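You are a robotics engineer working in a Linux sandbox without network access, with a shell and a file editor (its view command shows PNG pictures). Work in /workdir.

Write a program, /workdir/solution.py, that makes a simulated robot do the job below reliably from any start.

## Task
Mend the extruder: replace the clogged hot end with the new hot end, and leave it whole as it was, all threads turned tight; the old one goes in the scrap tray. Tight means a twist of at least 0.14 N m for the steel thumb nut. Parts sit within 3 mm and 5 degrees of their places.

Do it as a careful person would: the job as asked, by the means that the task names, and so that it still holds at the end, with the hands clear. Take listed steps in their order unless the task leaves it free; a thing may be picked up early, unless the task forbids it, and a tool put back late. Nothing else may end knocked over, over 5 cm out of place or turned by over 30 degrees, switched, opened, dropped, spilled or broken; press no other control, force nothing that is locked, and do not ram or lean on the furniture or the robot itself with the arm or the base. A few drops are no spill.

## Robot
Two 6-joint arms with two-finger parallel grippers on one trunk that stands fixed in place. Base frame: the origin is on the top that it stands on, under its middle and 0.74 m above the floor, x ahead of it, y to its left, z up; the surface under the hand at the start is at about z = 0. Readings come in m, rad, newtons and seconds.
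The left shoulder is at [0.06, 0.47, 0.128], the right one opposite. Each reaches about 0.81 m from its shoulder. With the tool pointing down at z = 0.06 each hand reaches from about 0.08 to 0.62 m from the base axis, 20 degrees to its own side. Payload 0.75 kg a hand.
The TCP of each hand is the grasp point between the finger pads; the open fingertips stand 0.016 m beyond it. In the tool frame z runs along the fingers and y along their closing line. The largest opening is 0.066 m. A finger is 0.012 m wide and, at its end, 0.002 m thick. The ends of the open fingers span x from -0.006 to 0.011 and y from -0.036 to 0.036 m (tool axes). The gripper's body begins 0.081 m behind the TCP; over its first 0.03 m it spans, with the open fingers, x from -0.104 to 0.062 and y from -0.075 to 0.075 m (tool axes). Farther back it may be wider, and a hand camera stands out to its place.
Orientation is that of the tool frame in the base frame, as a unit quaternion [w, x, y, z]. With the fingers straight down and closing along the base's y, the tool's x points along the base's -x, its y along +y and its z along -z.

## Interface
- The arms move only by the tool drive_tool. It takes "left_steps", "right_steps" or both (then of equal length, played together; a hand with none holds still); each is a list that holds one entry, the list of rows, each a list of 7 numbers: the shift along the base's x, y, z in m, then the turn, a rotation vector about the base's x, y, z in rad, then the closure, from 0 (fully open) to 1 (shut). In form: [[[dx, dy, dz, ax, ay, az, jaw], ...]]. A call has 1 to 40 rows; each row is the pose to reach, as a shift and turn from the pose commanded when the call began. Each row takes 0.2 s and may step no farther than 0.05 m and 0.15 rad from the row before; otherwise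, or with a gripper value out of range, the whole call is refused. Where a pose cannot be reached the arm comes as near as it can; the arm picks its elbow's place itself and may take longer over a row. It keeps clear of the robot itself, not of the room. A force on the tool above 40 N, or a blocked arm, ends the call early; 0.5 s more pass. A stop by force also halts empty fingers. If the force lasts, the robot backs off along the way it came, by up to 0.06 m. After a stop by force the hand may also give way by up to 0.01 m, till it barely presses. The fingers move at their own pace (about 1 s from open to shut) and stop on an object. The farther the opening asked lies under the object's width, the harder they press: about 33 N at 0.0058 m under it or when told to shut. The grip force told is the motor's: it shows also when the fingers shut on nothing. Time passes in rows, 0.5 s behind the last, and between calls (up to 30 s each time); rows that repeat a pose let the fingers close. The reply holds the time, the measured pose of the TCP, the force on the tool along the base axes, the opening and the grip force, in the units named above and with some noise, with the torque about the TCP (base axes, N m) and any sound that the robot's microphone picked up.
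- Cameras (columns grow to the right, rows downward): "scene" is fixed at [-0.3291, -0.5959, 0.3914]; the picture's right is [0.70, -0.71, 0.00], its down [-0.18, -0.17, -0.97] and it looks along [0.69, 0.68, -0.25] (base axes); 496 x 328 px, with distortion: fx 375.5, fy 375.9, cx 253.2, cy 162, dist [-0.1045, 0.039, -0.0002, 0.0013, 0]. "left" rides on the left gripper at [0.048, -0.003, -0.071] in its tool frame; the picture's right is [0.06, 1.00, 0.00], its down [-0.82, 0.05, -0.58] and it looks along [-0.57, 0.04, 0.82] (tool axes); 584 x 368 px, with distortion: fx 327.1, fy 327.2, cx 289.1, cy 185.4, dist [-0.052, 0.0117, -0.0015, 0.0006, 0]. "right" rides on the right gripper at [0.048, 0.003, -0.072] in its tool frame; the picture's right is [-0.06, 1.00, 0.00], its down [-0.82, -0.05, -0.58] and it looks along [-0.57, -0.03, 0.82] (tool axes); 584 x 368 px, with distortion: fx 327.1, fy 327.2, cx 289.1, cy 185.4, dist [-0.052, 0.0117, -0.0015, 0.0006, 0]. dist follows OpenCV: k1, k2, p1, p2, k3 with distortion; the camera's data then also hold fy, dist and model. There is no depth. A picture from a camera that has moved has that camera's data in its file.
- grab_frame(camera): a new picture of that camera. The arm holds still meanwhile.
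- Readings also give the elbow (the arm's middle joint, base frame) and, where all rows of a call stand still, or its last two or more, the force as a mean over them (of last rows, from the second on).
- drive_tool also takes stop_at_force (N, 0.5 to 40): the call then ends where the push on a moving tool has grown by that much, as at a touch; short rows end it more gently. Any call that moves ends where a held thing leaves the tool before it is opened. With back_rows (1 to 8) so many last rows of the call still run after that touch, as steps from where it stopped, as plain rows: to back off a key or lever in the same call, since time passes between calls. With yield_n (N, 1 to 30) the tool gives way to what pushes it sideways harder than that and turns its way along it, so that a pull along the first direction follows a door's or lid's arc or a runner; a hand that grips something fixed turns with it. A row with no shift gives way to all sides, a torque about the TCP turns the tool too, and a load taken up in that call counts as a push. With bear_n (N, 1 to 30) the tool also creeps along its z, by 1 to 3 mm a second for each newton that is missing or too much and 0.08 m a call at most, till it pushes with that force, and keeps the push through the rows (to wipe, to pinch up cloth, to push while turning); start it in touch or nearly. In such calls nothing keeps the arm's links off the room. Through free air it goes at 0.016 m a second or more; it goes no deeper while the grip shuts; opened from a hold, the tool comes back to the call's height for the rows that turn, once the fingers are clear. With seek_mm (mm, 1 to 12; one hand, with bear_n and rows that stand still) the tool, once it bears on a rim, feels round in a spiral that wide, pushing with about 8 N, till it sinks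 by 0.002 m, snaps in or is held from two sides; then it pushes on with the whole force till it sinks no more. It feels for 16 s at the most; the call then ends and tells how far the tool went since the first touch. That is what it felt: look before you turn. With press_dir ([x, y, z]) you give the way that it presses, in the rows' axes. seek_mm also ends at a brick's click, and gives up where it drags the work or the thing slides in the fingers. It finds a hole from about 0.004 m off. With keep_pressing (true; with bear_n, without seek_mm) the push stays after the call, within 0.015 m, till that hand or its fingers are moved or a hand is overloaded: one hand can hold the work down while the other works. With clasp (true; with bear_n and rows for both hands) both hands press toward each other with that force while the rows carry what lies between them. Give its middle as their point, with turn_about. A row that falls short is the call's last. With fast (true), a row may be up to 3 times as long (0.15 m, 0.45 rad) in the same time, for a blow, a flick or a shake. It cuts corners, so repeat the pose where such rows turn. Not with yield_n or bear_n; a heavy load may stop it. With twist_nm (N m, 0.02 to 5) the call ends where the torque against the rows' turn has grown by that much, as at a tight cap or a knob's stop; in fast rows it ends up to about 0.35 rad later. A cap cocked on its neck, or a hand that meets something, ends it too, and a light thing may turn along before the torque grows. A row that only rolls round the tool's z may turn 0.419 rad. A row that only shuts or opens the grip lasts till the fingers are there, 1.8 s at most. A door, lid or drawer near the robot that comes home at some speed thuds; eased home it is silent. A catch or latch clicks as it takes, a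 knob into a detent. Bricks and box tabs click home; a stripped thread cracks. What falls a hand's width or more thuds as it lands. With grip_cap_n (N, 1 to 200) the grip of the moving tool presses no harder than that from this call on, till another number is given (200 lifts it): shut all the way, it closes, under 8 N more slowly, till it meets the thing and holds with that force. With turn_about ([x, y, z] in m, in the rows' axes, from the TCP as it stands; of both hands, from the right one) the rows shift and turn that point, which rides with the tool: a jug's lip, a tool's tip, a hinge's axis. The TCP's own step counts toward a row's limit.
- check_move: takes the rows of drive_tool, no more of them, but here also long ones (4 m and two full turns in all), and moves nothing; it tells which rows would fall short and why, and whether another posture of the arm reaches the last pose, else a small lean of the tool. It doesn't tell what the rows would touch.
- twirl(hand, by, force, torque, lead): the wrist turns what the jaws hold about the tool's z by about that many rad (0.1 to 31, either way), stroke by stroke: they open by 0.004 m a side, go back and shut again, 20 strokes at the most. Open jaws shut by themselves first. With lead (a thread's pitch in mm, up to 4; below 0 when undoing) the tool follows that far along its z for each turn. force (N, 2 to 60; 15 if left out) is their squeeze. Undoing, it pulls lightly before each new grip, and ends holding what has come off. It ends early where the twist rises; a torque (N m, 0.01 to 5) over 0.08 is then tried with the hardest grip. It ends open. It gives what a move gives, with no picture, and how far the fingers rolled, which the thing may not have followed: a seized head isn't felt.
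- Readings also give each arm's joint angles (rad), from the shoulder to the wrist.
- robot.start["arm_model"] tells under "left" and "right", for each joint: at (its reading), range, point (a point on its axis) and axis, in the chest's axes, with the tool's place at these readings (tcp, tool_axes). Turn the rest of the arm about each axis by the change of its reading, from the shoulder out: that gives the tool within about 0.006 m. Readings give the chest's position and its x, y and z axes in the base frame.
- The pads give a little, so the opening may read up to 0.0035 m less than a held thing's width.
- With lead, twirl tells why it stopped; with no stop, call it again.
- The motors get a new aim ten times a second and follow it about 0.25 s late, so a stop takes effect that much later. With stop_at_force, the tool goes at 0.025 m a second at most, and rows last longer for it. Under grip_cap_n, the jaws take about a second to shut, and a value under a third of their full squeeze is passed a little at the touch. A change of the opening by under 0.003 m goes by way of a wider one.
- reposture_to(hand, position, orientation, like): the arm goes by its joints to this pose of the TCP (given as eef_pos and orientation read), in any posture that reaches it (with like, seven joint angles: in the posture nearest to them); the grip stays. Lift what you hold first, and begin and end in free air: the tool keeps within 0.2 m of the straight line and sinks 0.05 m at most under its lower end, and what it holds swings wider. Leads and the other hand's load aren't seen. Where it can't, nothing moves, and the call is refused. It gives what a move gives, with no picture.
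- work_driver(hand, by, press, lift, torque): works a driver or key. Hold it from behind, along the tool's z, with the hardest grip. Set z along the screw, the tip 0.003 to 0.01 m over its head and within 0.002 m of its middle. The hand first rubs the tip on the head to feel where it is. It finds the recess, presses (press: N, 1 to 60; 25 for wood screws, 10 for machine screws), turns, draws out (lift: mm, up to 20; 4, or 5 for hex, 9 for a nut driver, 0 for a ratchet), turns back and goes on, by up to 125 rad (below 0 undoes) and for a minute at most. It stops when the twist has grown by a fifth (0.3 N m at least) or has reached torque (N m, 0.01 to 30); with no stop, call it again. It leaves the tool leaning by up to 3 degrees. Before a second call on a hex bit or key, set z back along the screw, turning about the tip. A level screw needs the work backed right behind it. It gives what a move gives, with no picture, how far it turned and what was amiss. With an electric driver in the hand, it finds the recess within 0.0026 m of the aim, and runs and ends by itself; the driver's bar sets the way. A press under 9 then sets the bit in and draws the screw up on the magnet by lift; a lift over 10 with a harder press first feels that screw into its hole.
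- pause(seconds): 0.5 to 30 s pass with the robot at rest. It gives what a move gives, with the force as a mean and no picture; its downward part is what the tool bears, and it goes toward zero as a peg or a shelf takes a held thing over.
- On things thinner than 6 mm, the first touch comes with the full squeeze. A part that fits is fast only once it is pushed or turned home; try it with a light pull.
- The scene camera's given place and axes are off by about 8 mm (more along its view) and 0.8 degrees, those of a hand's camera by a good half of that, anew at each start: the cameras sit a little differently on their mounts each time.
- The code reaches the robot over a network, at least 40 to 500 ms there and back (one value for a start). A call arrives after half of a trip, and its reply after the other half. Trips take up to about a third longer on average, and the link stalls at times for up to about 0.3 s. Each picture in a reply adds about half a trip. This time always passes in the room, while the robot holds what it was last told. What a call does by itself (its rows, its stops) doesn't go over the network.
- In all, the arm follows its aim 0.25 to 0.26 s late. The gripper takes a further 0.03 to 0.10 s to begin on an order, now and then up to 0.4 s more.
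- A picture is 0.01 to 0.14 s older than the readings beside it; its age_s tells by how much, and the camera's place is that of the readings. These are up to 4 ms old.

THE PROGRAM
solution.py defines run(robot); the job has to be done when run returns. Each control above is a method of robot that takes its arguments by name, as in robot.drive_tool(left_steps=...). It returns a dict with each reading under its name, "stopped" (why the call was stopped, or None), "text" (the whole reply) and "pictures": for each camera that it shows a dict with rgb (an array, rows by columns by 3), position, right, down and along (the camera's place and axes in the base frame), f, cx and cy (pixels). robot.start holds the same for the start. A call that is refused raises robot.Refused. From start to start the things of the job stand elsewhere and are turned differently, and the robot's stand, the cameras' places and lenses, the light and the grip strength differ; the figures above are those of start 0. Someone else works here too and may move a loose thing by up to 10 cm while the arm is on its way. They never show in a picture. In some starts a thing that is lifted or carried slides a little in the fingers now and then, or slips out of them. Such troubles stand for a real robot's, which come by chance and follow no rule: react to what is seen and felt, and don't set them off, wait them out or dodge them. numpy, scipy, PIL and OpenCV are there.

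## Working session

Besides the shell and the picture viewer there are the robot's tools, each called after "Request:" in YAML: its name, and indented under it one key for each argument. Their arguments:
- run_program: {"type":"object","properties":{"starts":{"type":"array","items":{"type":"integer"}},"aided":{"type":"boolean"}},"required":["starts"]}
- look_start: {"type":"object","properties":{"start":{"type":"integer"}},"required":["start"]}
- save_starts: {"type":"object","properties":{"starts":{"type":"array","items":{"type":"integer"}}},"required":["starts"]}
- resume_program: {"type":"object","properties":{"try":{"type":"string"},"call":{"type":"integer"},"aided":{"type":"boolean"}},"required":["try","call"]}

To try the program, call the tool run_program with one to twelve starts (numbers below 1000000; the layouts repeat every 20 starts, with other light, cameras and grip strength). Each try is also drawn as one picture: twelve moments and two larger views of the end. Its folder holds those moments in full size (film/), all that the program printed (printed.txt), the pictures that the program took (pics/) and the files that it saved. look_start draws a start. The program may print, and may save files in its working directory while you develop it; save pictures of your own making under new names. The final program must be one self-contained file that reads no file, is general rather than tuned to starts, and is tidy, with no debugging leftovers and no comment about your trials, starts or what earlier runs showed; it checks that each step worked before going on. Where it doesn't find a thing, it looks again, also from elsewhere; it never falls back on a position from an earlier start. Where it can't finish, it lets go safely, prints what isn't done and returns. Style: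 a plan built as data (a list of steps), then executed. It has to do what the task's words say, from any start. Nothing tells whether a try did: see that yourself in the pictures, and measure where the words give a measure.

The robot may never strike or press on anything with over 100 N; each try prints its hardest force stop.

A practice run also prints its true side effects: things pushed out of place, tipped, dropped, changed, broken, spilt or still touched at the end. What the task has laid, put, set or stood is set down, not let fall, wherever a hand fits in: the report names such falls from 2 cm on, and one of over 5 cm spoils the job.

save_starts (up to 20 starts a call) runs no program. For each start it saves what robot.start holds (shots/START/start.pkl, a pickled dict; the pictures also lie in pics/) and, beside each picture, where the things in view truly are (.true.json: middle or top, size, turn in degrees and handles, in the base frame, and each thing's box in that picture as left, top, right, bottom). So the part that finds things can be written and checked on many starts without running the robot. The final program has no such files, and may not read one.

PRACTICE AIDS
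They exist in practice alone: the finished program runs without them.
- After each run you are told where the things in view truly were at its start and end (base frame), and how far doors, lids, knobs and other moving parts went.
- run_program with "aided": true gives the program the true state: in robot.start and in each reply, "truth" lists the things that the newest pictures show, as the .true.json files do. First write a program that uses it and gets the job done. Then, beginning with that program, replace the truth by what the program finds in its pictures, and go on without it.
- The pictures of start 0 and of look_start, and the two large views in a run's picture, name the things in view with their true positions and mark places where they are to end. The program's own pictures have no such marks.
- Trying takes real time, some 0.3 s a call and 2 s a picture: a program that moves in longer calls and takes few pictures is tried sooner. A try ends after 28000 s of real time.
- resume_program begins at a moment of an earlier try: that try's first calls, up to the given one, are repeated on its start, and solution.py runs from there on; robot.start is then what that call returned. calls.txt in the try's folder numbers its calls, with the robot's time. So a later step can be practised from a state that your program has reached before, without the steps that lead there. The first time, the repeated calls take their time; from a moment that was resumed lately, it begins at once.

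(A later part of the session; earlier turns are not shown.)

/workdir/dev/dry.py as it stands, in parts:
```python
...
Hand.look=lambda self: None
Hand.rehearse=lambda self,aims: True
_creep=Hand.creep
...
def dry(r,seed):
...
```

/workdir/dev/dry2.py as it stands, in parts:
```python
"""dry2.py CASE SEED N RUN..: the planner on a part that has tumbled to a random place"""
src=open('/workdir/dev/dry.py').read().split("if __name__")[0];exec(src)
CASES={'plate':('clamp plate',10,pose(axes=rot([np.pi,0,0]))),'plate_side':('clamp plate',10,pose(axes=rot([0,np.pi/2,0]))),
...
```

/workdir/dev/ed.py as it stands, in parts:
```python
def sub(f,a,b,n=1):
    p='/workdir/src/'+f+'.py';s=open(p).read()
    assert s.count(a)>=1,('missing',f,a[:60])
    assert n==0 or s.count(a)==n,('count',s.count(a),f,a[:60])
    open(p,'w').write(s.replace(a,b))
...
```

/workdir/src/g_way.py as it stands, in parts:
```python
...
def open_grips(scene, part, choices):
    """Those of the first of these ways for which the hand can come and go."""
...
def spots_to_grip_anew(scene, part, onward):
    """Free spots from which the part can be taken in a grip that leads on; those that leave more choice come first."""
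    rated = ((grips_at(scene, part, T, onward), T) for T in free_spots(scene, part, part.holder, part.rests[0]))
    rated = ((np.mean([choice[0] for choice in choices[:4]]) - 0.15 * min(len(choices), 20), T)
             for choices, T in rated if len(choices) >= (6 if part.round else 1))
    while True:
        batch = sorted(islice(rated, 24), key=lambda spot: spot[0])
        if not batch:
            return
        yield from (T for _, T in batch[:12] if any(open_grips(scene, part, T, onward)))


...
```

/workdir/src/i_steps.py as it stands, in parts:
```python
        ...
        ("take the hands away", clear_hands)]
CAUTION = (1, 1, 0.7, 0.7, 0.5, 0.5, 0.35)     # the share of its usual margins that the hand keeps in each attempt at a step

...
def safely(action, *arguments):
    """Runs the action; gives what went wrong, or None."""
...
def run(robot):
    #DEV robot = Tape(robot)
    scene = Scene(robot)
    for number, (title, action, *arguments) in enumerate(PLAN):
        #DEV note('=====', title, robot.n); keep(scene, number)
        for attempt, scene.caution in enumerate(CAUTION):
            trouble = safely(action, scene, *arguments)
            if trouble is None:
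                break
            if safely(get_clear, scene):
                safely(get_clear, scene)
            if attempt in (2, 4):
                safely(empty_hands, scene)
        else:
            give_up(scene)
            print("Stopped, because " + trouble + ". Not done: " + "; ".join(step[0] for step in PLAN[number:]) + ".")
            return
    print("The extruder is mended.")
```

```bash
cd /workdir; cat src/f_scene.py; cat build.py
```

```text
# ---------------------------------------------------------------- the things on the table

PAD = np.array([2.5, 0.0, 14.0]) * MM          # where the finger pads meet a part, in the tool's frame
DEEP_PAD = np.array([3.4, 0.0, 11.0]) * MM
STAND_MIDDLE = 90 * MM * UP
TURNS = [place_mm(0, 0, 0, yaw) for yaw in range(0, 360, 15)]
TILTS = [pose(axes=rot(angle * DEG * axis)) for axis in np.eye(3)[:2] for angle in range(20, 360, 20)]
CELL = 5 * MM                                  # the table is mapped in cells, 0.6 m to each side of the stand
CELLS = np.moveaxis(np.mgrid[-120:121, -120:121, 0:1][..., 0], 0, -1) * CELL
LYING = place_mm(0, 0, 0, pitch=-82.5)         # a hot end that rests on its collar and its heater


class Grip:
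    """A way to hold a part; pose is the tool's, in the part's frame."""

    def __init__(self, point, width, opening, yaw=0, tilt=0, roll=0, pad=PAD, cost=0.0):
        self.pose = place_mm(*point, yaw, tilt) @ pose(axes=DOWN) @ place_mm(0, 0, 0, roll) @ pose(-pad)
        self.width, self.opening, self.cost = width * MM, opening * MM, cost


class Thing:
    """A thing on the table. Its pose is in the stand's frame or, while it is held, in the tool's.

    It belongs on the table in the first of its rests; should it tumble, the others are steps toward
    that, in which it lies still or from which it tips into an earlier one.
    It looks nearly the same when it is turned into its twin.
    Its hunches are poses at which its colours were seen, but too few of its edges.
    """

    def __init__(self, name, solids, T=None, rests=(np.eye(4),), twin=None):
        self.name, self.solids, self.pose, self.found, self.holder = name, solids, T, T is not None, None
        self.rests, self.twin, self.fallen, self.hunches = rests, twin, False, []
        self.points = cloud(solids, 4 * MM)
        self.box = np.array([self.points.min(0), self.points.max(0)])
        self.middle, extent = self.box.mean(0), self.box[1] - self.box[0]
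        self.length = extent * (np.arange(3) == extent.argmax())
        self.size = np.sqrt(np.prod(np.sort(extent)[1:]))

    def lose(self):
        """Notes that it may be anywhere, and lie any way up."""
        self.found, self.fallen = False, True

    def on_table(self, T):
        return shifted(T, -carry(T, self.points)[:, 2].min() * UP)

    def ways_to_rest(self):
        """Its rests, and last the way it is turned now."""
        return [*self.rests, pose(axes=self.where()[:3, :3])]

    def attitudes(self):
        """The ways in which it may lie on the table."""
        tilted = [*self.rests[1:], *TILTS] if self.fallen else []
        return [turn @ T for T in map(self.on_table, [self.rests[0], *tilted]) for turn in TURNS]

    def guesses(self):
        """Where to look for it: poses with their deviations, the likeliest first."""
        poses = [self.pose] if self.twin is None else [self.pose, self.pose @ self.twin]
        return [(T, spread([4, 4, 1.5], [2, 2, 4])) for T in poses]

    def where(self):
        return self.pose if self.holder is None else self.holder.tool() @ self.pose

    def near_seat(self):
        return False

    def centre(self):
        return carry(self.where(), self.middle)

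    def gap(self, points, reach=0.1):
        """About how far each point is from the thing, up to the reach."""
        local = carry(inverse(self.where()), points)
        near = np.maximum(self.box[0] - local, local - self.box[1]).max(1) < reach
        gaps = np.full(len(points), np.inf)
        if near.any():
            gaps[near] = np.min([solid.gap(local[near]) for solid in self.solids], 0)
        return np.minimum(gaps, reach)


class Part(Thing):
    """A part of the extruder. It is free of its seat once it has risen by the given height.

    It can be put on in its grips; the spare grips serve to get it out of a tight spot,
    and the side grips to turn it upright.
    """

    def __init__(self, name, solids, seat, rise, grips, spare_grips, side_grips, round_=False, in_hand=None, **more):
        super().__init__(name, solids, **more)
        self.in_hand, self.seat, self.rise, self.round = in_hand or solids, seat, rise * MM, round_
        self.grips, self.spare_grips, self.side_grips, self.grip = grips, spare_grips, side_grips, None

    def tumbled(self):
        return bool(self.side_grips) and self.where()[2, :3] @ self.rests[0][2, :3] < np.cos(25 * DEG)

    def guesses(self):
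        if not self.near_seat():
            return super().guesses()
        level = pose(max(self.off_seat()[2], 0.0) * UP, rot(self.round * heading(self.pose[:3, 0]) * UP))
        return [(self.seat @ level, spread([0.6, 0.6, 3], 1))] + super().guesses()[:1]

    def turned(self, T):
        """The poses that look the same as T and that it may be gripped in."""
        return [T @ turn for turn in TURNS] if self.round else [T]

    def off_seat(self):
        """Shift and turn from the seat to the part; the turn of a round one about its axis doesn't count."""
        T = self.where()
        return np.r_[T[:3, 3] - self.seat[:3, 3], np.cross(UP, T[:3, 2])] if self.round else between(self.seat, T)

    def first_lift(self, T):
        """How far it is lifted from the pose T before it is carried off."""
        return self.rise + 8 * MM if T[2, 3] > 70 * MM else 22 * MM

    def headroom(self, T):
        """How far above the pose T it is brought before it is lowered there."""
        return self.rise + 15 * MM if norm(T[:3, 3] - self.seat[:3, 3]) < 10 * MM else 42 * MM

    def swing(self):
        """How far the held part has turned out of its grip."""
        return norm(rotvec((self.grip.pose @ self.pose)[:3, :3]))

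    def near_seat(self):
        return norm(self.off_seat()[:2]) < 6 * MM and -6 * MM < self.off_seat()[2] < self.rise


def leaning(point, width, opening, yaws):
    return [Grip(point, width, opening, yaw, tilt, cost=abs(tilt) / 15 + abs(point[1]) / 20) for yaw in yaws for tilt in (0, -18, 18, -35, 35)]


def all_round(point, width, opening, yaw, cost=0.0):
    """Grips from every side, all of which close along the same line."""
    return [Grip(point, width, opening, yaw, tilt, roll, cost=cost) for tilt in range(0, 360, 10) for roll in (0, 180)]


def nut_part(name, stud):
    return Part(name, NUT, place_mm(*stud, 98), STUD_TOP - 98, [Grip((0, 0, 4), 18.5, 32)],
                leaning((0, 0, 7), 18.5, 30, [0]), all_round((0, 0, 7), 18.5, 30, 0), True,
                rests=[place_mm(0, 0, 0, pitch=pitch) for pitch in (0, 30)])


def motor_part(name):
    sides = (all_round((8, 0, 27), 34, 48, 0) + all_round((-11, 0, 33), 34, 48, 0, 1.0)
             + all_round((2, 0, 27), 50, 66, 90, 1.0))
    return Part(name, MOTOR, place_mm(0, 0, 92), STUD_TOP - 92, [Grip((10, 0, 27), 34, 50, yaw) for yaw in (0, 180)],
                leaning((10, 0, 31), 34, 48, (0, 180)), sides, twin=place_mm(2, 0, 0, 180),
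                rests=[place_mm(0, 0, 0, pitch=pitch) for pitch in (0, 18, 88.5, -84, 112, 168)])


def plate_part(name):
    sides = [grip for y in (0, -22, 22, -42, 42) for grip in all_round((0, y, 6), 53.5, 66, 90, abs(y) / 15)]
    return Part(name, PLATE, place_mm(-2, 0, 80), STUD_TOP - 80, [Grip((0, 0, 5), 53.5, 66, yaw) for yaw in (90, 270)],
                [grip for y in (0, -35, 35) for grip in leaning((0, y, 7.5), 53.5, 66, (90, 270))], sides,
                twin=place_mm(0, 0, 0, 180), rests=[pose(axes=rot([roll * DEG, 0, 0])) for roll in (0, 90, -90)])


def hot_end_part(name, solids, in_hand=None):
    grips = [Grip((0, 0, 14.5), 11, 21, yaw, tilt, pad=DEEP_PAD, cost=abs(tilt - 60) / 10)
             for yaw in (0, 7.5) for tilt in (65, 57, 49)]
    spare = [Grip((0, 0, z), width, width + 11, yaw, tilt, roll, (PAD + DEEP_PAD) / 2, cost + abs(tilt - 83) / 40)
             for z, width, cost in ((-12, 17, 0), (12.5, 11, 0.7), (-43, 14.5, 1.0))
             for yaw in (0, 7.5) for tilt in (83, 63, 103) for roll in (0, 180)]
    return Part(name, solids, place_mm(*SOCKET, 80), 59.5, grips, spare, [], True, in_hand, rests=[LYING])


def seen_as(material, views):
    """The cells of the table where any of the views shows this material."""
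    return np.any([(suits > 0.6) & seen for suits, seen in (view.shows(CELLS, material) for view in views)], 0)


class Scene:
    """What is known of the hands and of the things around them."""

    def __init__(self, robot):
        self.robot, self.calibration = robot, Calibration()
        self.hands = [Hand(robot, side, self.calibration) for side in ("right", "left")]
        self.parts = {part.name: part for part in (
            nut_part("right nut", STUDS[0]), nut_part("left nut", STUDS[1]), motor_part("motor unit"), plate_part("clamp plate"),
            hot_end_part("clogged hot end", OLD_HOT_END), hot_end_part("new hot end", NEW_HOT_END, SHADED_HOT_END))}
        self.stand, self.rack, self.tray = Thing("stand", STAND), Thing("rack", RACK), Thing("tray", TRAY)
        self.wall = Thing("wall", WALL)
        self.own = [Thing("trunk", TRUNK), Thing("foot of an arm", ARM_FOOT), Thing("foot of an arm", ARM_FOOT)]
        self.things = [self.stand, self.rack, self.tray, *self.parts.values(), *self.own, self.wall]
        self.untouched, self.room, self.caution = True, None, 1.0

    def bodies(self, view, but=()):
        """The known bodies that this view may show."""
        bodies = [(fingers(view.opening, margin=1.5), view.tool)]
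        for thing in self.things:
            if thing.found and thing not in but:
                bodies.append((thing.solids, view.tool @ thing.pose if thing.holder is view.hand else thing.where()))
        return bodies

    # Sightings that tell where the hand truly is

    def sight_fingers(self, view):
        """Learns from the fingers' edges how the camera sits on the hand; tells whether they were found."""
        camera, centre = partial(view.hand.camera_on_tool, view.tool), view.tool[:3, 3]
        doubt = self.calibration.doubt(camera, centre)
        fit = fit_edges([(view, [])], [(fingers(view.opening, FINGER), view.tool)], centre, doubt + spread(1, 0.2),
                        doubt[:3].max() > MM)
        #DEV note('fingers', view.hand.side, mmdeg(fit.twist), round(fit.share, 2), fit.count)
        found = fit.share > 0.7 and fit.count > 200
        if found:
            self.calibration.learn(camera, inverse(fit.motion) @ view.pose, fit, spread(0.3, 0.2))
            view.hand.place(view)
        return found

    def stand_fit(self, view, T, deviation):
        """Fits the stand near the pose T, together with the parts on it as long as none has been touched."""
        bodies = [(STAND, T)] + [(part.solids, T @ part.seat) for part in self.built()]
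        others = self.bodies(view, [self.stand] + self.built())
        return fit_edges([(view, others)], bodies, carry(T, STAND_MIDDLE), deviation, deviation[:2].max() > 2.5 * MM)

    def built(self):
        return [part for part in self.parts.values() if self.untouched and part.name != "new hot end"]

    def sight_stand(self, view, guess=None):
        """Learns from the stand's edges where the camera truly was; tells whether they were found."""
        camera = partial(view.hand.camera_on_arm, view.q)
        if guess is None:
            guess, deviation = np.eye(4), 2 * self.calibration.doubt(camera, STAND_MIDDLE) + spread(1.5, 0.7)
        else:
            deviation = spread(2, 1)
        view.pose, view.tool = inverse(guess) @ view.pose, inverse(guess) @ view.tool
        fit = self.stand_fit(view, np.eye(4), deviation)
        #DEV note('stand', view.hand.side, mmdeg(fit.twist), 'sd', mmdeg(np.sqrt(np.diag(fit.covariance))), round(fit.share, 2), fit.count)
        found = fit.share > 0.55 and fit.count > 70
        if found:
            self.calibration.learn(camera, inverse(fit.motion) @ view.pose, fit, spread(0.15, 0.08))
        view.hand.place(view)
        return found

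    def spot_extruder(self, view):
        """The stand's pose as this view has it, found from the blue knob on the motor unit, or None."""
        knob = carry(self.parts["motor unit"].seat, np.array(KNOB) * MM)
        best, found = 0, None
        for pixels in blobs((view.suits[BLUE] > 0.5) & view.valid, 12):
            at = view.on_level(pixels.mean(0), knob[2])
            width = np.sqrt(len(pixels)) * norm(at - view.pose[:3, 3]) / view.f
            if not 4 * MM < width < 13 * MM:
                continue
            for turn in np.array([0, 25, -25]) * DEG:
                T = pose(at - rot(turn * UP) @ knob, rot(turn * UP))
                fit = self.stand_fit(view, T, spread([3, 3, 12], [4, 4, 6]))
                #DEV note('  knob', at.round(3), round(width / MM, 1), turn, mmdeg(fit.twist), round(fit.share, 2), fit.count)
                if fit.share > 0.55 and fit.count > max(best, 120):
                    best, found = fit.count, fit.motion @ T
                    break
        return found

    # Finding things

    def take_frame(self, T):
        """Makes the frame of the stand, which stands at T, the frame of the job."""
        base = inverse(T) @ self.calibration.base()
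        self.calibration.state[-3:] = [base[0, 3], base[1, 3], heading(base[:3, 0])]
        self.stand.pose, self.stand.found = np.eye(4), True
        for part in self.built():
            part.pose, part.found = part.seat, True
        self.place_robot()

    def place_robot(self):
        """Puts the trunk and the feet of the arms where the calibration now has them."""
        for thing, place in zip(self.own, [np.zeros(3)] + [hand.chain.points[0] * [1, 1, 0] for hand in self.hands]):
            thing.pose, thing.found = self.calibration.base() @ pose(place), True

    def map_table(self, views):
        """Notes how far the bare table reaches round each cell; the wall stands where it ends."""
        bare = cv2.morphologyEx(seen_as(TABLE, views).astype(np.uint8), cv2.MORPH_OPEN, np.ones((3, 3), np.uint8))
        self.room = cv2.distanceTransform(bare, cv2.DIST_L2, 5) * CELL
        if self.wall.pose is None:
            self.wall.pose = pose([CELLS[bare.sum(1) > 10, 0, 0].max(), 0, 0])

    def spot_leaflet(self, views):
        """Finds the leaflet's foot, the longest straight line where paper begins behind the stand."""
        bare = self.room > 0
        rim = CELLS[seen_as(WHITE, views) & ~bare & np.roll(bare, 2, 0)]
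        best = 40
        for yaw in range(-35, 36):
            T = place_mm(0, 0, 0, yaw)
            depth, along, _ = carry(inverse(T), rim).T
            for front in np.arange(0.04, 0.33, 3 * MM):
                near = (np.abs(depth - front - CELL) < CELL) & (rim[:, 0] < 0.36)
                if near.sum() > best:
                    best, foot = near.sum(), T @ pose([front, np.median(along[near]), 0])
        if best > 40:
            along = np.arange(-LEAFLET_WIDTH, LEAFLET_WIDTH, 5.0)
            free = along[self.room_at(carry(foot, np.outer(along, [0, MM, 0]) + [0.02, 0, 0])) > 1.5 * CELL]
            ends = [max(free[free < 0], default=along[0]), min(free[free > 0], default=along[-1])]
            self.things.append(Thing("leaflet", leaflet(ends), foot))
            #DEV note('leaflet', best, show(inverse(self.calibration.base()) @ foot @ place_mm(96.5, np.mean(ends), 0)), np.diff(ends))

    def blind_spots(self):
        """Patches of the table, the nearest first, that neither were seen bare nor have a known thing on them."""
        cells = CELLS.reshape(-1, 3) + 2 * MM * UP
        clear = np.min([thing.gap(cells, reach=0.02) for thing in self.things if thing.found and not thing.holder], 0)
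        unknown = (clear.reshape(self.room.shape) > CELL) & (self.room == 0)
        unknown = cv2.morphologyEx(unknown.astype(np.uint8), cv2.MORPH_OPEN, np.ones((2, 2), np.uint8))
        patches = [CELLS[patch[:, 1], patch[:, 0]] for patch in blobs(unknown, 8, 40) if len(patch) < 900]
        return sorted(patches, key=lambda patch: norm(patch.mean(0)))

    def room_at(self, points):
        index = np.clip(np.rint(points[:, :2] / CELL).astype(int) + len(CELLS) // 2, 0, len(CELLS) - 1)
        return self.room[index[:, 0], index[:, 1]]

    def strangers(self, view, but):
        """The patches of this view that the known things don't explain, each with the height of what is under it."""
        y, x = np.mgrid[0:view.size[1]:2, 0:view.size[0]:2]
        pixels = np.c_[x.ravel(), y.ravel()]
        depth, material = view.cast(pixels, self.bodies(view, but) + [(TABLE_TOP, np.eye(4))])
        heights = (view.pose[2, 3] + view.rays(pixels)[:, 2] * np.minimum(depth, 2.0)).reshape(x.shape)
        odd = (view.suits[material.reshape(x.shape), y, x] < 0.25) & view.valid[y, x]
        odd = cv2.morphologyEx(odd.astype(np.uint8), cv2.MORPH_OPEN, np.ones((3, 3), np.uint8))
        odd = cv2.morphologyEx(odd, cv2.MORPH_CLOSE, np.ones((3, 3), np.uint8))
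        return [(patch * 2, np.median(heights[patch[:, 1], patch[:, 0]])) for patch in blobs(odd, 25)]

    def likeness(self, view, thing, T, others):
        """How well the colours in the view suit the thing at this pose, and how much of it is in sight."""
        pixels = view.project(carry(T, thing.points[::1 + len(thing.points) // 250]))
        depth, material = view.cast(pixels, [(thing.in_hand if thing.holder else thing.solids, T)])
        x, y, seen = view.lookup(pixels)
        hit = np.isfinite(depth) & (material != HIDDEN)
        seen = seen & hit & (view.cast(pixels, others)[0] > depth - 3 * MM)
        suits = np.where(material == ANY, 1 - view.suits[TABLE, y, x], view.suits[material, y, x])
        heater = suits[seen & (material == HEATER)]
        if seen.sum() <= 10 or thing.holder and len(heater) > 8 and heater.mean() < 0.3:
            return 0.0, 0.0
        return suits[seen].mean(), seen.sum() / hit.sum()

    def match(self, view, thing, T, deviation):
        """How many edge points show the thing near T (0 if it isn't there), and its pose.

        For a held part the deviation is about the pads, along the tool's axes.
        """
        frame, solids = (inverse(view.tool), thing.in_hand) if thing.holder else (np.eye(4), thing.solids)
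        local, others = copy(view), self.bodies(view, [thing])
        local.pose = frame @ view.pose
        hiding = [(body, frame @ B) for body, B in others]

        def fitted(start):
            centre = PAD if thing.holder else carry(start, thing.middle)
            fit = fit_edges([(local, hiding)], [(solids, frame @ start)], centre, deviation)
            return fit, inverse(frame) @ fit.motion @ frame @ start

        fit, T = fitted(T)
        along = T[:3, :3] @ unit(thing.length)
        if not thing.holder and fit.count >= 20 and 0.3 < fit.share < 0.75 and along @ fit.covariance[:3, :3] @ along > MM ** 2:
            # Only its long edges match, so it may lie farther along them.
            for other, shown in [fitted(T @ pose(part * thing.length)) for part in (-0.1, 0.1, -0.2, 0.2, -0.3, 0.3)]:
                if other.share > fit.share + 0.05 and other.count > 0.8 * fit.count:
                    fit, T = other, shown
        alike = self.likeness(view, thing, T, others)[0]
        #DEV note('match', thing.name, getattr(view, 'n', ''), mmdeg(fit.twist), 'sd', mmdeg(np.sqrt(np.diag(fit.covariance))), 'share %.2f' % fit.share, fit.count, 'alike %.2f' % alike)
        return fit.count * (fit.share > 0.45 and fit.count >= 20 and alike > (0.45 if thing.holder else 0.6)), T

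    def locate(self, view, thing):
        """Finds the thing near where it was; tells whether it is there."""
        best = 0
        for guess, deviation in thing.guesses():
            count, T = self.match(view, thing, guess, deviation)
            if count > best * (1.25 if thing.near_seat() else 1.0):
                best, thing.pose = count, T
        return best > 0

    def candidates(self, view, thing):
        """Poses, each with a score, at which the thing would explain a patch of this view that nothing else explains."""
        materials = np.unique(np.hstack([solid.material for solid in thing.solids]))
        anchors = [thing.middle + part * thing.length for part in ((0, 0.2, -0.2) if thing.length[2] else (0,))]
        others = self.bodies(view, [thing])
        for pixels, under in self.strangers(view, [thing]):
            middle = pixels.mean(0)
            away = norm(view.on_level(middle, under + thing.middle[2]) - view.pose[:3, 3])
            colours = view.suits[materials[materials < ANY]][:, pixels[:, 1], pixels[:, 0]].max(0).mean()
            if away > 0.5 or colours < 0.3 or not 0.4 < 2 * np.sqrt(len(pixels)) * away / view.f / thing.size < 1.6:
                continue
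            tried, levels = [], [under, 0.0] if thing.fallen and under > 10 * MM else [under]
            for T, anchor, level in product(thing.attitudes(), anchors, levels):
                centre = carry(T, anchor)
                T = shifted(T, view.on_level(middle, level + centre[2]) - centre)
                alike, shown = self.likeness(view, thing, T, others)
                if thing.fallen:
                    shown *= np.isfinite(view.cast(pixels[::1 + len(pixels) // 100], [(thing.solids, T)])[0]).mean()
                tried.append((alike * np.sqrt(shown) - 0.4 * away, view, T))
            yield from sorted(tried, key=lambda guess: -guess[0])[:8 if thing.fallen else 2]

    def sightings(self, views, thing):
        """The poses, the likeliest first, at which these views show the thing's edges."""
        guesses = [guess for view in views for guess in self.candidates(view, thing) if guess[0] > 0.25]
        shift = thing.size * 80 + 3
        deviation = spread([shift, shift, 8], 9) if thing.fallen else spread([shift, shift, 3], [3, 3, 9])
        for score, view, T in sorted(guesses, key=lambda guess: -guess[0])[:8]:
            #DEV note('guess', thing.name, view.n, round(score, 2), show(T))
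            count, T = self.match(view, thing, T, deviation)
            if count:
                yield view, T
            elif score > 0.4 and all(norm((T - other)[:3, 3]) > 40 * MM for other in thing.hunches):
                thing.hunches.append(T)

    def search(self, views, thing):
        """Looks for the thing anywhere in these views; tells whether it was found."""
        for view, T in self.sightings(views, thing):
            thing.pose, thing.found, thing.hunches = T, True, []
            if thing.twin is not None:
                self.locate(view, thing)
            return True
        return False

    def tell_attitude(self, views, thing):
        """Gives a fallen thing the pose that all these views bear out best."""
        def rated(T):
            counts = []
            for view in views:
                count, shown = self.match(view, thing, T, spread(3, 3))
                counts.append(count)
                T = shown if count else T
            #DEV note('attitude', counts, show(T), T[2, :3].round(2))
            return sum(counts) * (carry(T, thing.points)[:, 2].min() > -6 * MM), T

        poses = [thing.pose] + [T for view in views for _, T in self.sightings([view], thing)]
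        distinct = [T for i, T in enumerate(poses) if all(norm(between(T, P) / spread(6, 8)) > 1 for P in poses[:i])]
        best = max(map(rated, distinct), key=lambda choice: choice[0])
        flipped = [best[1] @ nudge(np.r_[np.zeros(3), np.pi * axis], thing.middle) for axis in np.eye(3)]
        count, T = max([best, *map(rated, flipped)], key=lambda choice: choice[0])
        if count:
            thing.pose, thing.fallen, thing.hunches = T, False, []
"""build.py [experiment.py] -> solution.py (dev build);  build.py final -> tidy build"""
import sys,glob,re
def source(files): return '\n'.join(open(f).read().rstrip('\n')+'\n' for f in files)
def build(arg):
    src=source(sorted(glob.glob('/workdir/src/*.py')))
    if arg=='final':
        src=''.join(l for l in src.splitlines(True) if not l.lstrip().startswith('#DEV'))
        return re.sub(r'\n{4,}','\n\n\n',src)
    src=re.sub(r'#DEV ','',src)+open('/workdir/dev/hook.py').read()
    if arg and arg!='dev': src+='\n'+open(arg).read()
    return src
if __name__=='__main__':
    s=build(sys.argv[1] if len(sys.argv)>1 else None);compile(s,'solution.py','exec');open('/workdir/solution.py','w').write(s);print(len(s.splitlines()),'lines')
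```

```bash
cd /workdir; cat > /tmp/e1.py <<'EOF'
import sys
sys.path.insert(0,'dev')
from ed import *
sub('src/g_way.py','''    rated = ((np.mean([choice[0] for choice in choices[:4]]) - 0.15 * min(len(choices), 20), T)
''','''    rated = ((np.mean([choice[0] for choice in choices[:4]]) - 0.15 * min(len(choices), 20), T, choices)
''')
sub('src/g_way.py','''        yield from (T for _, T in batch[:12] if any(open_grips(scene, part, T, onward)))''',
'''        yield from (T for _, T, choices in batch[:12] if any(open_grips(scene, part, (choice[1:] for choice in choices))))''')
sub('dev/dry.py','Hand.rehearse=lambda self,aims: True','Hand.meets_robot=lambda self,aims: False')
sub('src/f_scene.py','''        return fit.count * (fit.share > 0.45 and fit.count >= 20 and alike > (0.45 if thing.holder else 0.6)), T''',
'''        least = 0.45 if thing.holder or thing.fallen and fit.share > 0.7 else 0.6      # steel may mirror the table
        return fit.count * (fit.share > 0.45 and fit.count >= 20 and alike > least), T''')
sub('src/i_steps.py','''CAUTION = (1, 1, 0.7, 0.7, 0.5, 0.5, 0.35)     # the share of its usual margins that the hand keeps in each attempt at a step''',
'''CAUTION = (1, 1, 0.7, 0.5, 0.5, 0.5, 0.35, 0.35, 0.35)      # the share of its usual margins that a hand keeps, try by try''')
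sub('src/i_steps.py','''                break
            if safely(get_clear, scene):
                safely(get_clear, scene)
            if attempt in (2, 4):''','''                break
            print("Trying to " + title + ": " + trouble + ".")
            if safely(get_clear, scene):
                safely(get_clear, scene)
            if attempt in (2, 4, 6):''')
EOF
python /tmp/e1.py; cat dev/ed.py | head -20; python build.py dev; export OMP_NUM_THREADS=1; nproc; (PM=0.3 timeout 400 python dev/dry.py 0 1 036_start67 036_start72 > /tmp/d1.txt 2>&1 &); (PM=0.5 timeout 400 python dev/dry.py 3 1 036_start70 036_start69 036_start73 > /tmp/d2.txt 2>&1 &) ; cat src/e_arm.py
```

```text
def sub(f,a,b,n=1):
    p='/workdir/src/'+f+'.py';s=open(p).read()
    assert s.count(a)>=1,('missing',f,a[:60])
    assert n==0 or s.count(a)==n,('count',s.count(a),f,a[:60])
    open(p,'w').write(s.replace(a,b))
def between(f,a,b,new):
    """replaces from the start of a up to the start of b"""
    p='/workdir/src/'+f+'.py';s=open(p).read()
    assert s.count(a)==1,('count',s.count(a),f,a[:60])
    i=s.index(a);j=s.index(b,i+len(a)) if b else len(s)
    open(p,'w').write(s[:i]+new+s[j:])
2272 lines
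1

# ---------------------------------------------------------------- the arms

JOINTS = [0, 1, 3, 4, 5, 6]
PLAY = np.array([3.0, 12.5, 6.5, 2.5, 3.5, 2.5]) * 1e-3    # how far a joint trails its command, in rad
FINE = [1, 3, 4, 5]
FRICTION = np.array([24.0, 24.0, 11.0])                    # force readings beyond these, in N, mean a contact
FULL_OPENING = 66 * MM
DOWN = np.diag([-1.0, 1.0, -1.0])


class Trouble(Exception):
    """A step didn't work."""


def screws(axes, points, centre):
    """How the centre shifts and turns, in columns, with a turn about each of these lines."""
    return np.vstack([np.cross(axes, centre - points).T, axes.T])


class Chain:
    """The kinematics of an arm, in the base frame. The last joint counts as turning about the tool's z."""

    def __init__(self, model, chest):
        self.tool = chest @ pose(model["tcp"], square(model["tool_axes"]))
        self.points = carry(chest, np.array(model["point"])[JOINTS])
        axes = np.array([chest[:3, :3] @ unit(model["axis"][j]) for j in JOINTS])
        self.signs = np.r_[np.ones(5), np.sign(axes[5] @ self.tool[:3, 2])]
        self.axes, self.start = axes * self.signs[:, None], np.array(model["at"])[JOINTS] * self.signs
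        self.limits = np.sort(np.array(model["range"])[JOINTS] * self.signs[:, None])

    def forward(self, q):
        """The tool's pose, and a point on and the direction of each joint's axis."""
        R, t, points, axes = np.eye(3), np.zeros(3), np.empty((6, 3)), np.empty((6, 3))
        for i in range(6):
            points[i], axes[i] = R @ self.points[i] + t, R @ self.axes[i]
            R = R @ rot(self.axes[i] * (q[i] - self.start[i]))
            t = points[i] - R @ self.points[i]
        return pose(t, R) @ self.tool, points, axes

    def solve(self, T, q):
        """The joint angles next to q that give this pose, or None."""
        for _ in range(30):
            now, points, axes = self.forward(q)
            error = between(now, T)
            if np.abs(error).max() < 1e-5:
                return q
            J = screws(axes, points, now[:3, 3])
            step = np.linalg.solve(J.T @ J + 1e-6 * np.eye(6), J.T @ error)
            q = q + step / max(1.0, np.abs(step).max() / 0.5)
        return None

    def posture(self, T):
        """The joint angles for this pose with the elbow up and the wrist bent down, or None."""
        wrist = carry(T, [0, 0, -norm(self.tool[:3, 3] - self.points[4])])
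        swing = wrap(heading(wrist - self.points[1]) - heading(self.points[4] - self.points[1]))
        q = np.array([self.start[0] + swing * self.axes[0, 2], 0.0, 1.4, 0.0, 1.4, 0.0])
        now, _, axes = self.forward(q)
        q[5] = between(now, T)[3:] @ axes[5]
        q = self.solve(T, q)
        if q is not None and wrap(q[4]) < 0:
            q = np.r_[q[:3], q[3] + np.pi, -q[4], q[5] + np.pi]
        return None if q is None else wrap(q)

    def ease(self, q):
        """Positive where the joints are clear of their stops, the elbow is bent and the wrist is not straight."""
        return min(np.minimum(q - self.limits[:, 0], self.limits[:, 1] - q).min() - 0.04, q[2] - 0.35, q[4] - 0.3)


class Calibration:
    """How each arm, its camera and its fingers differ from the readings, and where the base is beside the stand.

    The stand's frame is the frame of the whole job: x across it, y along it, z up from the table.
    A sighting compares a camera's pose, as a picture shows it, with camera(centre), which gives
    that pose as the state has it and how it shifts and turns about the centre with each part of the state.
    """

    def __init__(self):
        arm = np.r_[np.array([1.5, 1.5, 1.5, 3, 3, 3]) * DEG, spread(4.5, 0.45), np.full(3, MM)]
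        self.prior = np.diag(np.r_[arm, arm, 3.0, 3.0, 3.0] ** -2)
        self.state, self.covariance, self.sightings = np.zeros(len(self.prior)), np.linalg.inv(self.prior), []

    def base(self):
        x, y, yaw = self.state[-3:]
        return pose([x, y, 0], rot(yaw * UP))

    def doubt(self, camera, centre):
        rates = camera(centre)[1]
        return np.sqrt(np.diag(rates @ self.covariance @ rates.T))

    def learn(self, camera, shown, fit, floor):
        self.sightings.append((camera, shown, fit.centre, np.linalg.inv(fit.covariance + np.diag(floor ** 2))))
        for _ in range(12):
            information, pull = self.prior.copy(), -self.prior @ self.state
            for camera, shown, centre, weight in self.sightings:
                expected, rates = camera(centre)
                motion = shown @ inverse(expected)
                error = np.r_[carry(motion, centre) - centre, rotvec(motion[:3, :3])]
                trust = rates.T @ weight / np.sqrt(1 + error @ weight @ error / 8)
                information, pull = information + trust @ rates, pull + trust @ error
            self.covariance = np.linalg.inv(information)
            self.state = self.state + self.covariance @ pull
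            if pull @ self.covariance @ pull < 0.05:
                break


class Hand:
    """An arm with its gripper and camera. Joint angles are as read; poses are true ones, in the stand's frame."""

    def __init__(self, robot, side, calibration):
        start = robot.start
        self.robot, self.side, self.calibration = robot, side, calibration
        own = np.arange(15) + 15 * (side == "right")
        self.of_joints, self.of_mount, self.of_fingers = own[:6], own[6:12], own[12:]    # its share of the calibration
        self.outward = 1 if side == "left" else -1
        self.chain = Chain(start["arm_model"][side], pose(start["chest position"], square(start["chest axes"])))
        self.given_mount = inverse(self.chain.tool) @ camera_pose(start["pictures"][side])
        self.q, self.closure, self.load, self.parked = self.chain.start, 0.0, None, False
        self.blank = View(start["pictures"][side])
        self.read(start)
        self.aim, self.sag, self.commanded = self.q, np.zeros(6), self.chain.tool.copy()
        if norm(rotvec(self.commanded[:3, :3] @ DOWN)) < 3 * DEG:
            self.commanded[:3, :3] = DOWN

    def finger_offset(self):
        return self.calibration.state[self.of_fingers]

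    def axes(self, q):
        """The tool's pose, and a point on and the direction of each joint's axis."""
        base = self.calibration.base()
        tool, points, axes = self.chain.forward(q + self.calibration.state[self.of_joints])
        return base @ tool @ pose(self.finger_offset()), carry(base, points), axes @ base[:3, :3].T

    def tool(self, q=None):
        return self.axes(self.q if q is None else q)[0]

    def skeleton(self, q):
        """Where the shoulder, the elbow and the wrist are."""
        return self.axes(q)[1][[1, 2, 4]]

    def mount(self):
        return moved(self.given_mount, self.calibration.state[self.of_mount])

    def camera_on_tool(self, tool, centre):
        """The camera, in the sense of Calibration, on a tool of known pose."""
        eye, rates = tool @ self.mount(), np.zeros((6, len(self.calibration.state)))
        rates[:3, self.of_mount[:3]] = tool[:3, :3]
        rates[:, self.of_mount[3:]] = screws(tool[:3, :3].T, eye[:3, 3], centre)
        return eye, rates

    def camera_on_arm(self, q, centre):
        """The camera, in the sense of Calibration, at these joint angles."""
        tool, points, axes = self.axes(q)
        eye, rates = self.camera_on_tool(tool, centre)
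        rates[:3, self.of_fingers] = tool[:3, :3]
        rates[:, self.of_joints] = screws(axes, points, centre)
        rates[:, -3:] = np.c_[np.eye(6, 2), screws(UP[None], self.calibration.base()[:3, 3], centre)]
        return eye, rates

    def joints(self, T, near=None, least=0.0):
        """The readings at which the tool has the pose T, or None where that is not within easy reach."""
        offsets = self.calibration.state[self.of_joints]
        T = inverse(self.calibration.base()) @ T @ pose(-self.finger_offset())
        q = self.chain.posture(T) if near is None else self.chain.solve(T, near + offsets)
        return q - offsets if q is not None and self.chain.ease(q - offsets) > least else None

    def line(self, T, start=None, step=8 * MM):
        """Joint angles along the straight way to the pose T, or None."""
        path = [self.q if start is None else start]
        origin, least = self.tool(path[0]), min(self.chain.ease(path[0]), 0.0) - 0.03
        way = between(origin, T)
        for part in np.linspace(0, 1, 2 + int(max(norm(way[:3]) / step, norm(way[3:]) / 0.12)))[1:]:
            path.append(self.joints(moved(origin, way * part), path[-1], least))
            if path[-1] is None:
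                return None
        return path[1:]

    def read(self, reply):
        w, x, y, z = reply[self.side + "_orientation"]
        T = pose(reply[self.side + "_eef_pos"], Rotation.from_quat([x, y, z, w]).as_matrix())
        rough = np.array(reply[self.side + "_joint angles"])[JOINTS] * self.chain.signs
        q = self.chain.solve(T, rough)
        self.q, self.opening = rough if q is None else q, reply[self.side + "_gripper_width"]
        self.force = np.array(reply[self.side + "_force"])
        return reply

    def rows(self, aims):
        return {self.side + "_steps": [[[*map(float, between(self.commanded, self.chain.forward(aim + self.sag)[0])), self.closure]
                                        for aim in aims]]}

    def meets_robot(self, aims):
        """Whether the arm, which keeps clear of the robot by itself, would stop short of the last of these angles."""
        text = self.robot.check_move(**self.rows(aims))["text"]
        return " %d (" % len(aims) in text and "robot's body" in text

    def send(self, aims, closure=None, **options):
        """Commands these joint angles, one set to a row; tells whether all were run or an option stopped them."""
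        self.closure, self.parked = self.closure if closure is None else closure, False
        for first in range(0, len(aims), 40):
            reply = self.read(self.robot.drive_tool(**self.rows(aims[first:first + 40]), **options))
            stop = reply["stopped"] or ("out of reach" if "out of reach" in reply["text"] else "")
            self.aim = self.q - self.sag if stop else aims[first:first + 40][-1]
            self.commanded = self.chain.forward(self.aim + self.sag)[0]
            if self.load and ("left the tool" in stop or self.opening < self.load.grip.width - 6 * MM):
                part = self.let_go()
                part.lose()
                raise Trouble("the " + part.name + " slipped out of the fingers")
            if "torque" in stop:
                return False
            if stop:
                raise Trouble("the " + self.side + " arm stopped: " + stop)
        return True

    def let_go(self):
        """Notes that the part in the hand stays where it is now."""
        part, self.load = self.load, None
        part.pose, part.holder = self.tool() @ part.pose, None
        return part

    def follow(self, path, free=True):
        """Moves through the joint angles of the path, with each joint led by its play.

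        In free air the command then stands in the middle of the play, wherever the arm has got to.
        """
        aims, side, last = [], np.zeros(6), self.q if free else self.aim
        for q in path:
            moving = np.abs(q - last) > 0.0006
            side, last = np.where(moving, np.sign(q - last), side), np.where(moving, q, last)
            aims.append(q + side * PLAY)
        self.send(self.in_steps([self.aim] + aims) + [aims[-1]] * 2 + [path[-1]])
        if free:
            if norm(self.force / FRICTION) > 1 and norm(between(self.tool(), self.tool(self.aim))[:3]) > 2 * MM:
                self.relax()
                raise Trouble("the " + self.side + " hand met something")
            self.aim, self.sag = self.q, self.sag + self.aim - self.q

    def straight(self, T, free=True):
        path = self.line(T)
        if path is None:
            raise Trouble("the " + self.side + " arm cannot move straight there")
        self.follow(path, free)

    def creep(self, T, slack=5 * MM, step=8 * MM):
        """Goes straight to T in short moves till the tool is held up; gives the distance that is left."""
        path, way = self.line(T, step=step), unit(T[:3, 3] - self.tool()[:3, 3])
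        if path is None:
            raise Trouble("the " + self.side + " arm cannot move straight there")
        for q in path:
            self.follow([q], free=False)
            #DEV note('   creep', mmdeg(between(self.tool(), self.tool(self.aim))))
            if between(self.tool(), self.tool(self.aim))[:3] @ way > slack or norm(self.force / FRICTION) > 1:
                break
        return between(self.tool(), T)[:3] @ way

    def in_steps(self, aims):
        """The same way, with more rows where one would be too long."""
        poses, rows = [self.chain.forward(q)[0] for q in aims], []
        for a, b, A, B in zip(aims, aims[1:], poses, poses[1:]):
            way = between(A, B)
            n = 1 + int(max(norm(way[:3]) / 0.035, norm(way[3:]) / 0.125, np.abs(b - a).max() / 0.16))
            rows += [a + (b - a) * k / n for k in range(1, n + 1)]
        return rows

    def rates(self, point):
        """How a point that rides on the tool shifts and turns with each joint."""
        tool, points, axes = self.axes(self.q)
        return screws(axes, points, carry(tool, point))

    def settle(self, T, point=(0, 0, 0), within=0.4 * MM, tries=10):
        """Corrects the pose in free air, and gives the error that is left at this point of the tool.

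        The last millimetres are left to the shoulder and the wrist, while friction holds the other joints still.
        """
        point, scale, sag = np.asarray(point, float), np.array([1, 1, 0.4, 0, 0, 0.05]), self.sag
        for attempt in range(tries + 1):
            error = between(self.tool() @ pose(point), T @ pose(point))
            #DEV note('   settle', mmdeg(error))
            upright = norm(error[3:5]) < (0.7 + 0.15 * attempt) * DEG
            if upright and norm(error * scale) < within or attempt == tries:
                return error
            rates, step = self.rates(point)[:, FINE] * scale[:, None], np.zeros(6)
            step[FINE] = np.linalg.solve(rates.T @ rates + 1e-4 * np.eye(4), rates.T @ (error * scale))
            step[FINE] *= np.linalg.norm(rates, axis=0) * np.abs(step[FINE]) > 0.45 * within
            try:
                if norm(error[:3]) > 3 * MM or not upright or np.abs(step).max() > 1.5 * DEG:
                    self.straight(T)
                else:
                    self.follow([self.q + 0.8 * step])
            except Trouble:
                self.aim, self.sag = self.aim + self.sag - sag, sag
                raise

    def spin(self, angle, point, rise=0.0, step=0.38, **options):
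        """Rolls the tool about its z through a point of it; anticlockwise, seen from the wrist, if positive."""
        aims = [self.aim]
        for part in np.linspace(0, 1, 2 + int(abs(angle) / step))[1:]:
            T = self.commanded @ nudge(np.array([0, 0, -rise, 0, 0, -angle]) * part, point + self.finger_offset())
            aims.append(self.chain.solve(T, aims[-1] + self.sag) - self.sag)
        return self.send(aims[1:], **options)

    def lean(self, rise):
        """Commands the tool up or down by the shoulder alone; gives how far it stays behind."""
        step, height = np.zeros(6), self.tool()[2, 3] + rise
        step[1] = rise / self.rates(np.zeros(3))[2, 1]
        aim = np.where(step == 0, self.aim, self.q + step + np.sign(step) * PLAY)
        self.send(self.in_steps([self.aim, (self.aim + aim) / 2, aim, aim]))
        return (height - self.tool()[2, 3]) * np.sign(rise)

    def relax(self):
        """Takes the push off whatever the tool touches."""
        self.send(self.in_steps([self.aim, self.q]))

    def set_opening(self, opening):
        closure = float(np.clip(1 - opening / FULL_OPENING, 0, 1))
        if closure != self.closure:
            self.send([self.aim] * 2, closure)

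    def look(self):
        view = View(self.robot.grab_frame(camera=self.side)["pictures"][self.side])
        view.hand, view.q, view.opening = self, self.q, self.opening
        return self.place(view)

    def imagine(self, q):
        """A view with the camera's place at these joint angles, to tell what it could show."""
        view = copy(self.blank)
        view.hand, view.q, view.opening = self, q, self.opening if self.load else FULL_OPENING
        return self.place(view)

    def place(self, view):
        """Gives the view the pose that the calibration now says."""
        view.tool = self.tool(view.q)
        view.pose = view.tool @ self.mount()
        return viewTraceback (most recent call last):
  File "/tmp/e1.py", line 4, in <module>
    sub('src/g_way.py','''    rated = ((np.mean([choice[0] for choice in choices[:4]]) - 0.15 * min(len(choices), 20), T)
    ~~~^^^^^^^^^^^^^^^^^^^^^^^^^^^^^^^^^^^^^^^^^^^^^^^^^^^^^^^^^^^^^^^^^^^^^^^^^^^^^^^^^^^^^^^^^^^^^^^^^^^^^^^^^^^^^^^^^^
    ''','''    rated = ((np.mean([choice[0] for choice in choices[:4]]) - 0.15 * min(len(choices), 20), T, choices)
    ^^^^^^^^^^^^^^^^^^^^^^^^^^^^^^^^^^^^^^^^^^^^^^^^^^^^^^^^^^^^^^^^^^^^^^^^^^^^^^^^^^^^^^^^^^^^^^^^^^^^^^^^^^^^^^^
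    ''')
    ^^^^
  File "/workdir/dev/ed.py", line 2, in sub
    p='/workdir/src/'+f+'.py';s=open(p).read()
                                ~~~~^^^
FileNotFoundError: [Errno 2] No such file or directory: '/workdir/src/src/g_way.py.py'
```

```bash
cd /workdir; cat src/a_head.py; cat src/h_looking.py; ls runs | tail -40 | tr '\n' ' '
```

```text
"""Replaces the clogged hot end of the extruder and puts the extruder together again.

The job is a list of steps (PLAN, at the end of this file).  Every part is found by fitting
a model of its edges to the pictures of the hand cameras.  The same fits tell how the hands
truly stand, which the joint readings give only roughly.
"""
from copy import copy
from functools import lru_cache, partial
from itertools import islice, product

import cv2
import numpy as np
from scipy.spatial import KDTree
from scipy.spatial.transform import Rotation

MM = 0.001
DEG = np.pi / 180
UP = np.array([0.0, 0.0, 1.0])


# ---------------------------------------------------------------- poses (4 x 4 matrices)

def rot(vector):
    return cv2.Rodrigues(np.array(vector, float))[0]


def rotvec(matrix):
    return Rotation.from_matrix(matrix).as_rotvec()


def square(axes):
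    """The rotation whose columns are nearest to these three axes."""
    u, _, vt = np.linalg.svd(np.array(axes, float).T)
    return u @ vt


def pose(place=(0, 0, 0), axes=None):
    T = np.eye(4)
    T[:3, 3] = place
    if axes is not None:
        T[:3, :3] = axes
    return T


def place_mm(x, y, z, yaw=0.0, pitch=0.0):
    """A pose from millimetres and degrees."""
    return pose(np.array([x, y, z]) * MM, rot([0, 0, yaw * DEG]) @ rot([0, pitch * DEG, 0]))


def inverse(T):
    return pose(-T[:3, :3].T @ T[:3, 3], T[:3, :3].T)


def carry(T, points):
    return np.asarray(points, float) @ T[:3, :3].T + T[:3, 3]


def shifted(T, shift):
    return pose(T[:3, 3] + shift, T[:3, :3])


def nudge(twist, centre):
    """The motion that turns by twist[3:] about centre and shifts by twist[:3]."""
    R = rot(twist[3:])
    return pose(centre - R @ centre + twist[:3], R)


def between(A, B):
    """Shift and turn, along the base axes, that lead from pose A to pose B."""
    return np.r_[B[:3, 3] - A[:3, 3], rotvec(B[:3, :3] @ A[:3, :3].T)]


def moved(T, twist):
    return pose(T[:3, 3] + twist[:3], rot(twist[3:]) @ T[:3, :3])


def norm(vector):
    return float(np.linalg.norm(vector))


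def unit(vector):
    return np.asarray(vector, float) / max(norm(vector), 1e-12)


def heading(vector):
    return float(np.arctan2(vector[1], vector[0]))


def wrap(angle):
    return (angle + np.pi) % (2 * np.pi) - np.pi


def spread(shift_mm, turn_deg):
    """Standard deviations of a pose, from one or three values for each half."""
    return np.r_[np.broadcast_to(shift_mm, 3) * MM, np.broadcast_to(turn_deg, 3) * DEG]


# ---------------------------------------------------------------- looking around

SWEEP = [(130, 40, 0), (110, 260, 0), (240, 260, 0), (270, 390, -90), (280, 160, -90), (160, 150, -135),
         (220, 270, 180)]                                                     # x, y and yaw of the hand, high up
ROUND_THE_STAND = [(0, 0, 230), (-45, -15, 230), (-90, -20, 230), (-90, 0, 200), (-125, -10, 200), (-60, 0, 190),
                   (-20, -25, 190), (35, 0, 190), (-70, -30, 190), (-10, 0, 165)]    # yaw, pitch and distance


def look_from(scene, hand, T):
    """A view from this pose with the fingers open, or None if the hand can't get there."""
    if not has_way(scene, hand, T):
        return None
    travel(scene, hand, T)
    hand.set_opening(FULL_OPENING)
    return hand.look()


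def sweep(scene, hand):
    """Views of this hand's side of the table, one after the other."""
    for x, y, yaw in SWEEP:
        view = look_from(scene, hand, overhead(scene, hand, x, y, 285, yaw))
        if view:
            yield view


def circle(scene, hand, farther=0.0):
    """Views of the stand from several sides."""
    for yaw, pitch, distance in ROUND_THE_STAND:
        T = viewpoint(STAND_MIDDLE, hand.outward * yaw, pitch, distance * MM + farther, hand)
        view = look_from(scene, hand, T)
        if view:
            yield view


def find_extruder(scene):
    """Finds the stand, whose frame is the frame of the job from then on."""
    for view in (view for hand in scene.hands for view in sweep(scene, hand)):
        scene.sight_fingers(view)
        T = scene.spot_extruder(view)
        if T is not None:
            scene.take_frame(T)
            scene.sight_stand(view, T)
            return
    raise Trouble("the extruder is not in sight")


def calibrate(scene, side):
    """Learns how this hand truly stands, from its own fingers and from the stand."""
    hand = scene.hands[side == "left"]
    for view in circle(scene, hand, 50 * MM):
        if scene.sight_fingers(view):
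            T = scene.spot_extruder(view)
            if T is not None and scene.sight_stand(view, T):
                break
    else:
        raise Trouble("the " + side + " camera doesn't show the fingers and the extruder")
    if sum(scene.sight_fingers(view) & scene.sight_stand(view) for view in circle(scene, hand)) < 2:
        raise Trouble("the " + side + " hand has too few views of the extruder")
    scene.place_robot()


def survey(scene):
    """Maps the bare table and finds what stands on it."""
    views = [view for hand in scene.hands[::-1] for view in sweep(scene, hand)]
    scene.map_table(views)
    if not any(thing.name == "leaflet" for thing in scene.things):
        scene.spot_leaflet(views)
    for thing in (scene.rack, scene.tray, scene.parts["new hot end"]):
        scene.search(views, thing)
    for thing in (scene.tray, scene.parts["new hot end"]):
        if not thing.found:
            find(scene, thing)


def watch(scene, points, distance, count, but=()):
    """Views of these points from so many sides, one after the other."""
    used = []
    for hand, T in viewpoints(scene, points, distance, but):
        if len(used) < count and all(T[:3, 0] @ axis < 0.5 for axis in used):
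            view = look_from(scene, hand, T)
            if view:
                used.append(T[:3, 0])
                yield view


def spot(scene, view, thing):
    """Finds the thing in this view, near where it was or else anywhere; tells whether it is there."""
    thing.found = scene.locate(view, thing) or scene.search([view], thing)
    return thing.found


def check_on(scene, hand, part):
    """Looks at the part that lies before this hand; tells whether it is there."""
    hand.set_opening(FULL_OPENING)
    view = hand.look()
    if part.near_seat():
        scene.sight_stand(view)
    return spot(scene, view, part)


def close_views(scene, thing, distance, count):
    for view in watch(scene, carry(thing.pose, thing.points[::1 + len(thing.points) // 60]), distance, count, [thing]):
        scene.sight_stand(view)
        yield view


def seen_near(scene, thing, T, distance, count):
    """Looks at the pose T from so many sides; tells whether that shows the thing, there or anywhere."""
    thing.pose = T
    return any(spot(scene, view, thing) for view in close_views(scene, thing, distance, count))


def seen_from_above(scene, thing):
    """Looks all over the table for the thing; tells whether it was found."""
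    views = []
    for view in (view for hand in sorted(scene.hands, key=lambda hand: hand.parked) for view in sweep(scene, hand)):
        views.append(view)
        if scene.search([view], thing):
            return True
    scene.map_table(views)
    return False


def seen_anywhere(scene, thing):
    """Looks for a thing where it last was, then all over the table, then closely where it may be hiding."""
    last = thing.pose
    if last is not None and (seen_near(scene, thing, last, 0.24, 2) or seen_from_above(scene, thing)):
        return True
    if any(seen_near(scene, thing, T, 0.19, 3) for T in thing.hunches[:4]):
        return True
    thing.pose, thing.hunches = last, []
    return any(scene.search([view], thing) for patch in scene.blind_spots()[:12]
               for view in watch(scene, patch + 10 * MM * UP, 0.24, 2, [thing]))


def find(scene, thing):
    thing.found = False
    if not seen_anywhere(scene, thing):
        thing.lose()
        raise Trouble("the " + thing.name + " is not in sight")
    if thing.fallen:
        scene.tell_attitude(list(close_views(scene, thing, 0.2, 3)), thing)


def look_in_hand(scene, part, view=None):
    """Finds how the part lies in the fingers, where it may have slid or swung; tells whether it was seen."""
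    view, best = view or part.holder.look(), (0, None)
    slid, swung = spread([4, 1.5, 4], [2, 4, 2]), spread([1, 0.5, 1], [5, 8, 5])
    for swings, doubts in (((0, -7, 7), [spread([2, 1, 2], [2, 4, 2])]), ((0, -12, 12, -26, 26, -40, 40, -54, 54), [slid, swung])):
        for swing in swings:
            T = view.tool @ nudge(spread(0, [0, swing, 0]), PAD) @ part.pose
            for doubt in doubts:
                count, T = scene.match(view, part, T, doubt)
            if count > 1.15 * best[0]:
                best = count, T
        if best[0]:
            part.pose = inverse(view.tool) @ best[1]
            #DEV note('in hand', part.name, mmdeg(between(inverse(part.grip.pose), part.pose)))
            return True
    return False
034_start59 034_start63 035_start60 035_start61 035_start63 035_start64 035_start65 035_start66 035_start67 035_start68 035_start69 035_start70 036_start63 036_start67 036_start71 036_start72 036_start73 036_start74 036_start75 036_start76 036_start77 036_start78 036_start79 036_start82 037_start67 038_start67 039_start67 040_start67 042_start80 042_start81 042_start82 042_start83 042_start84 042_start85 042_start86 042_start87 042_start88 042_start89 042_start90 042_start91 
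```

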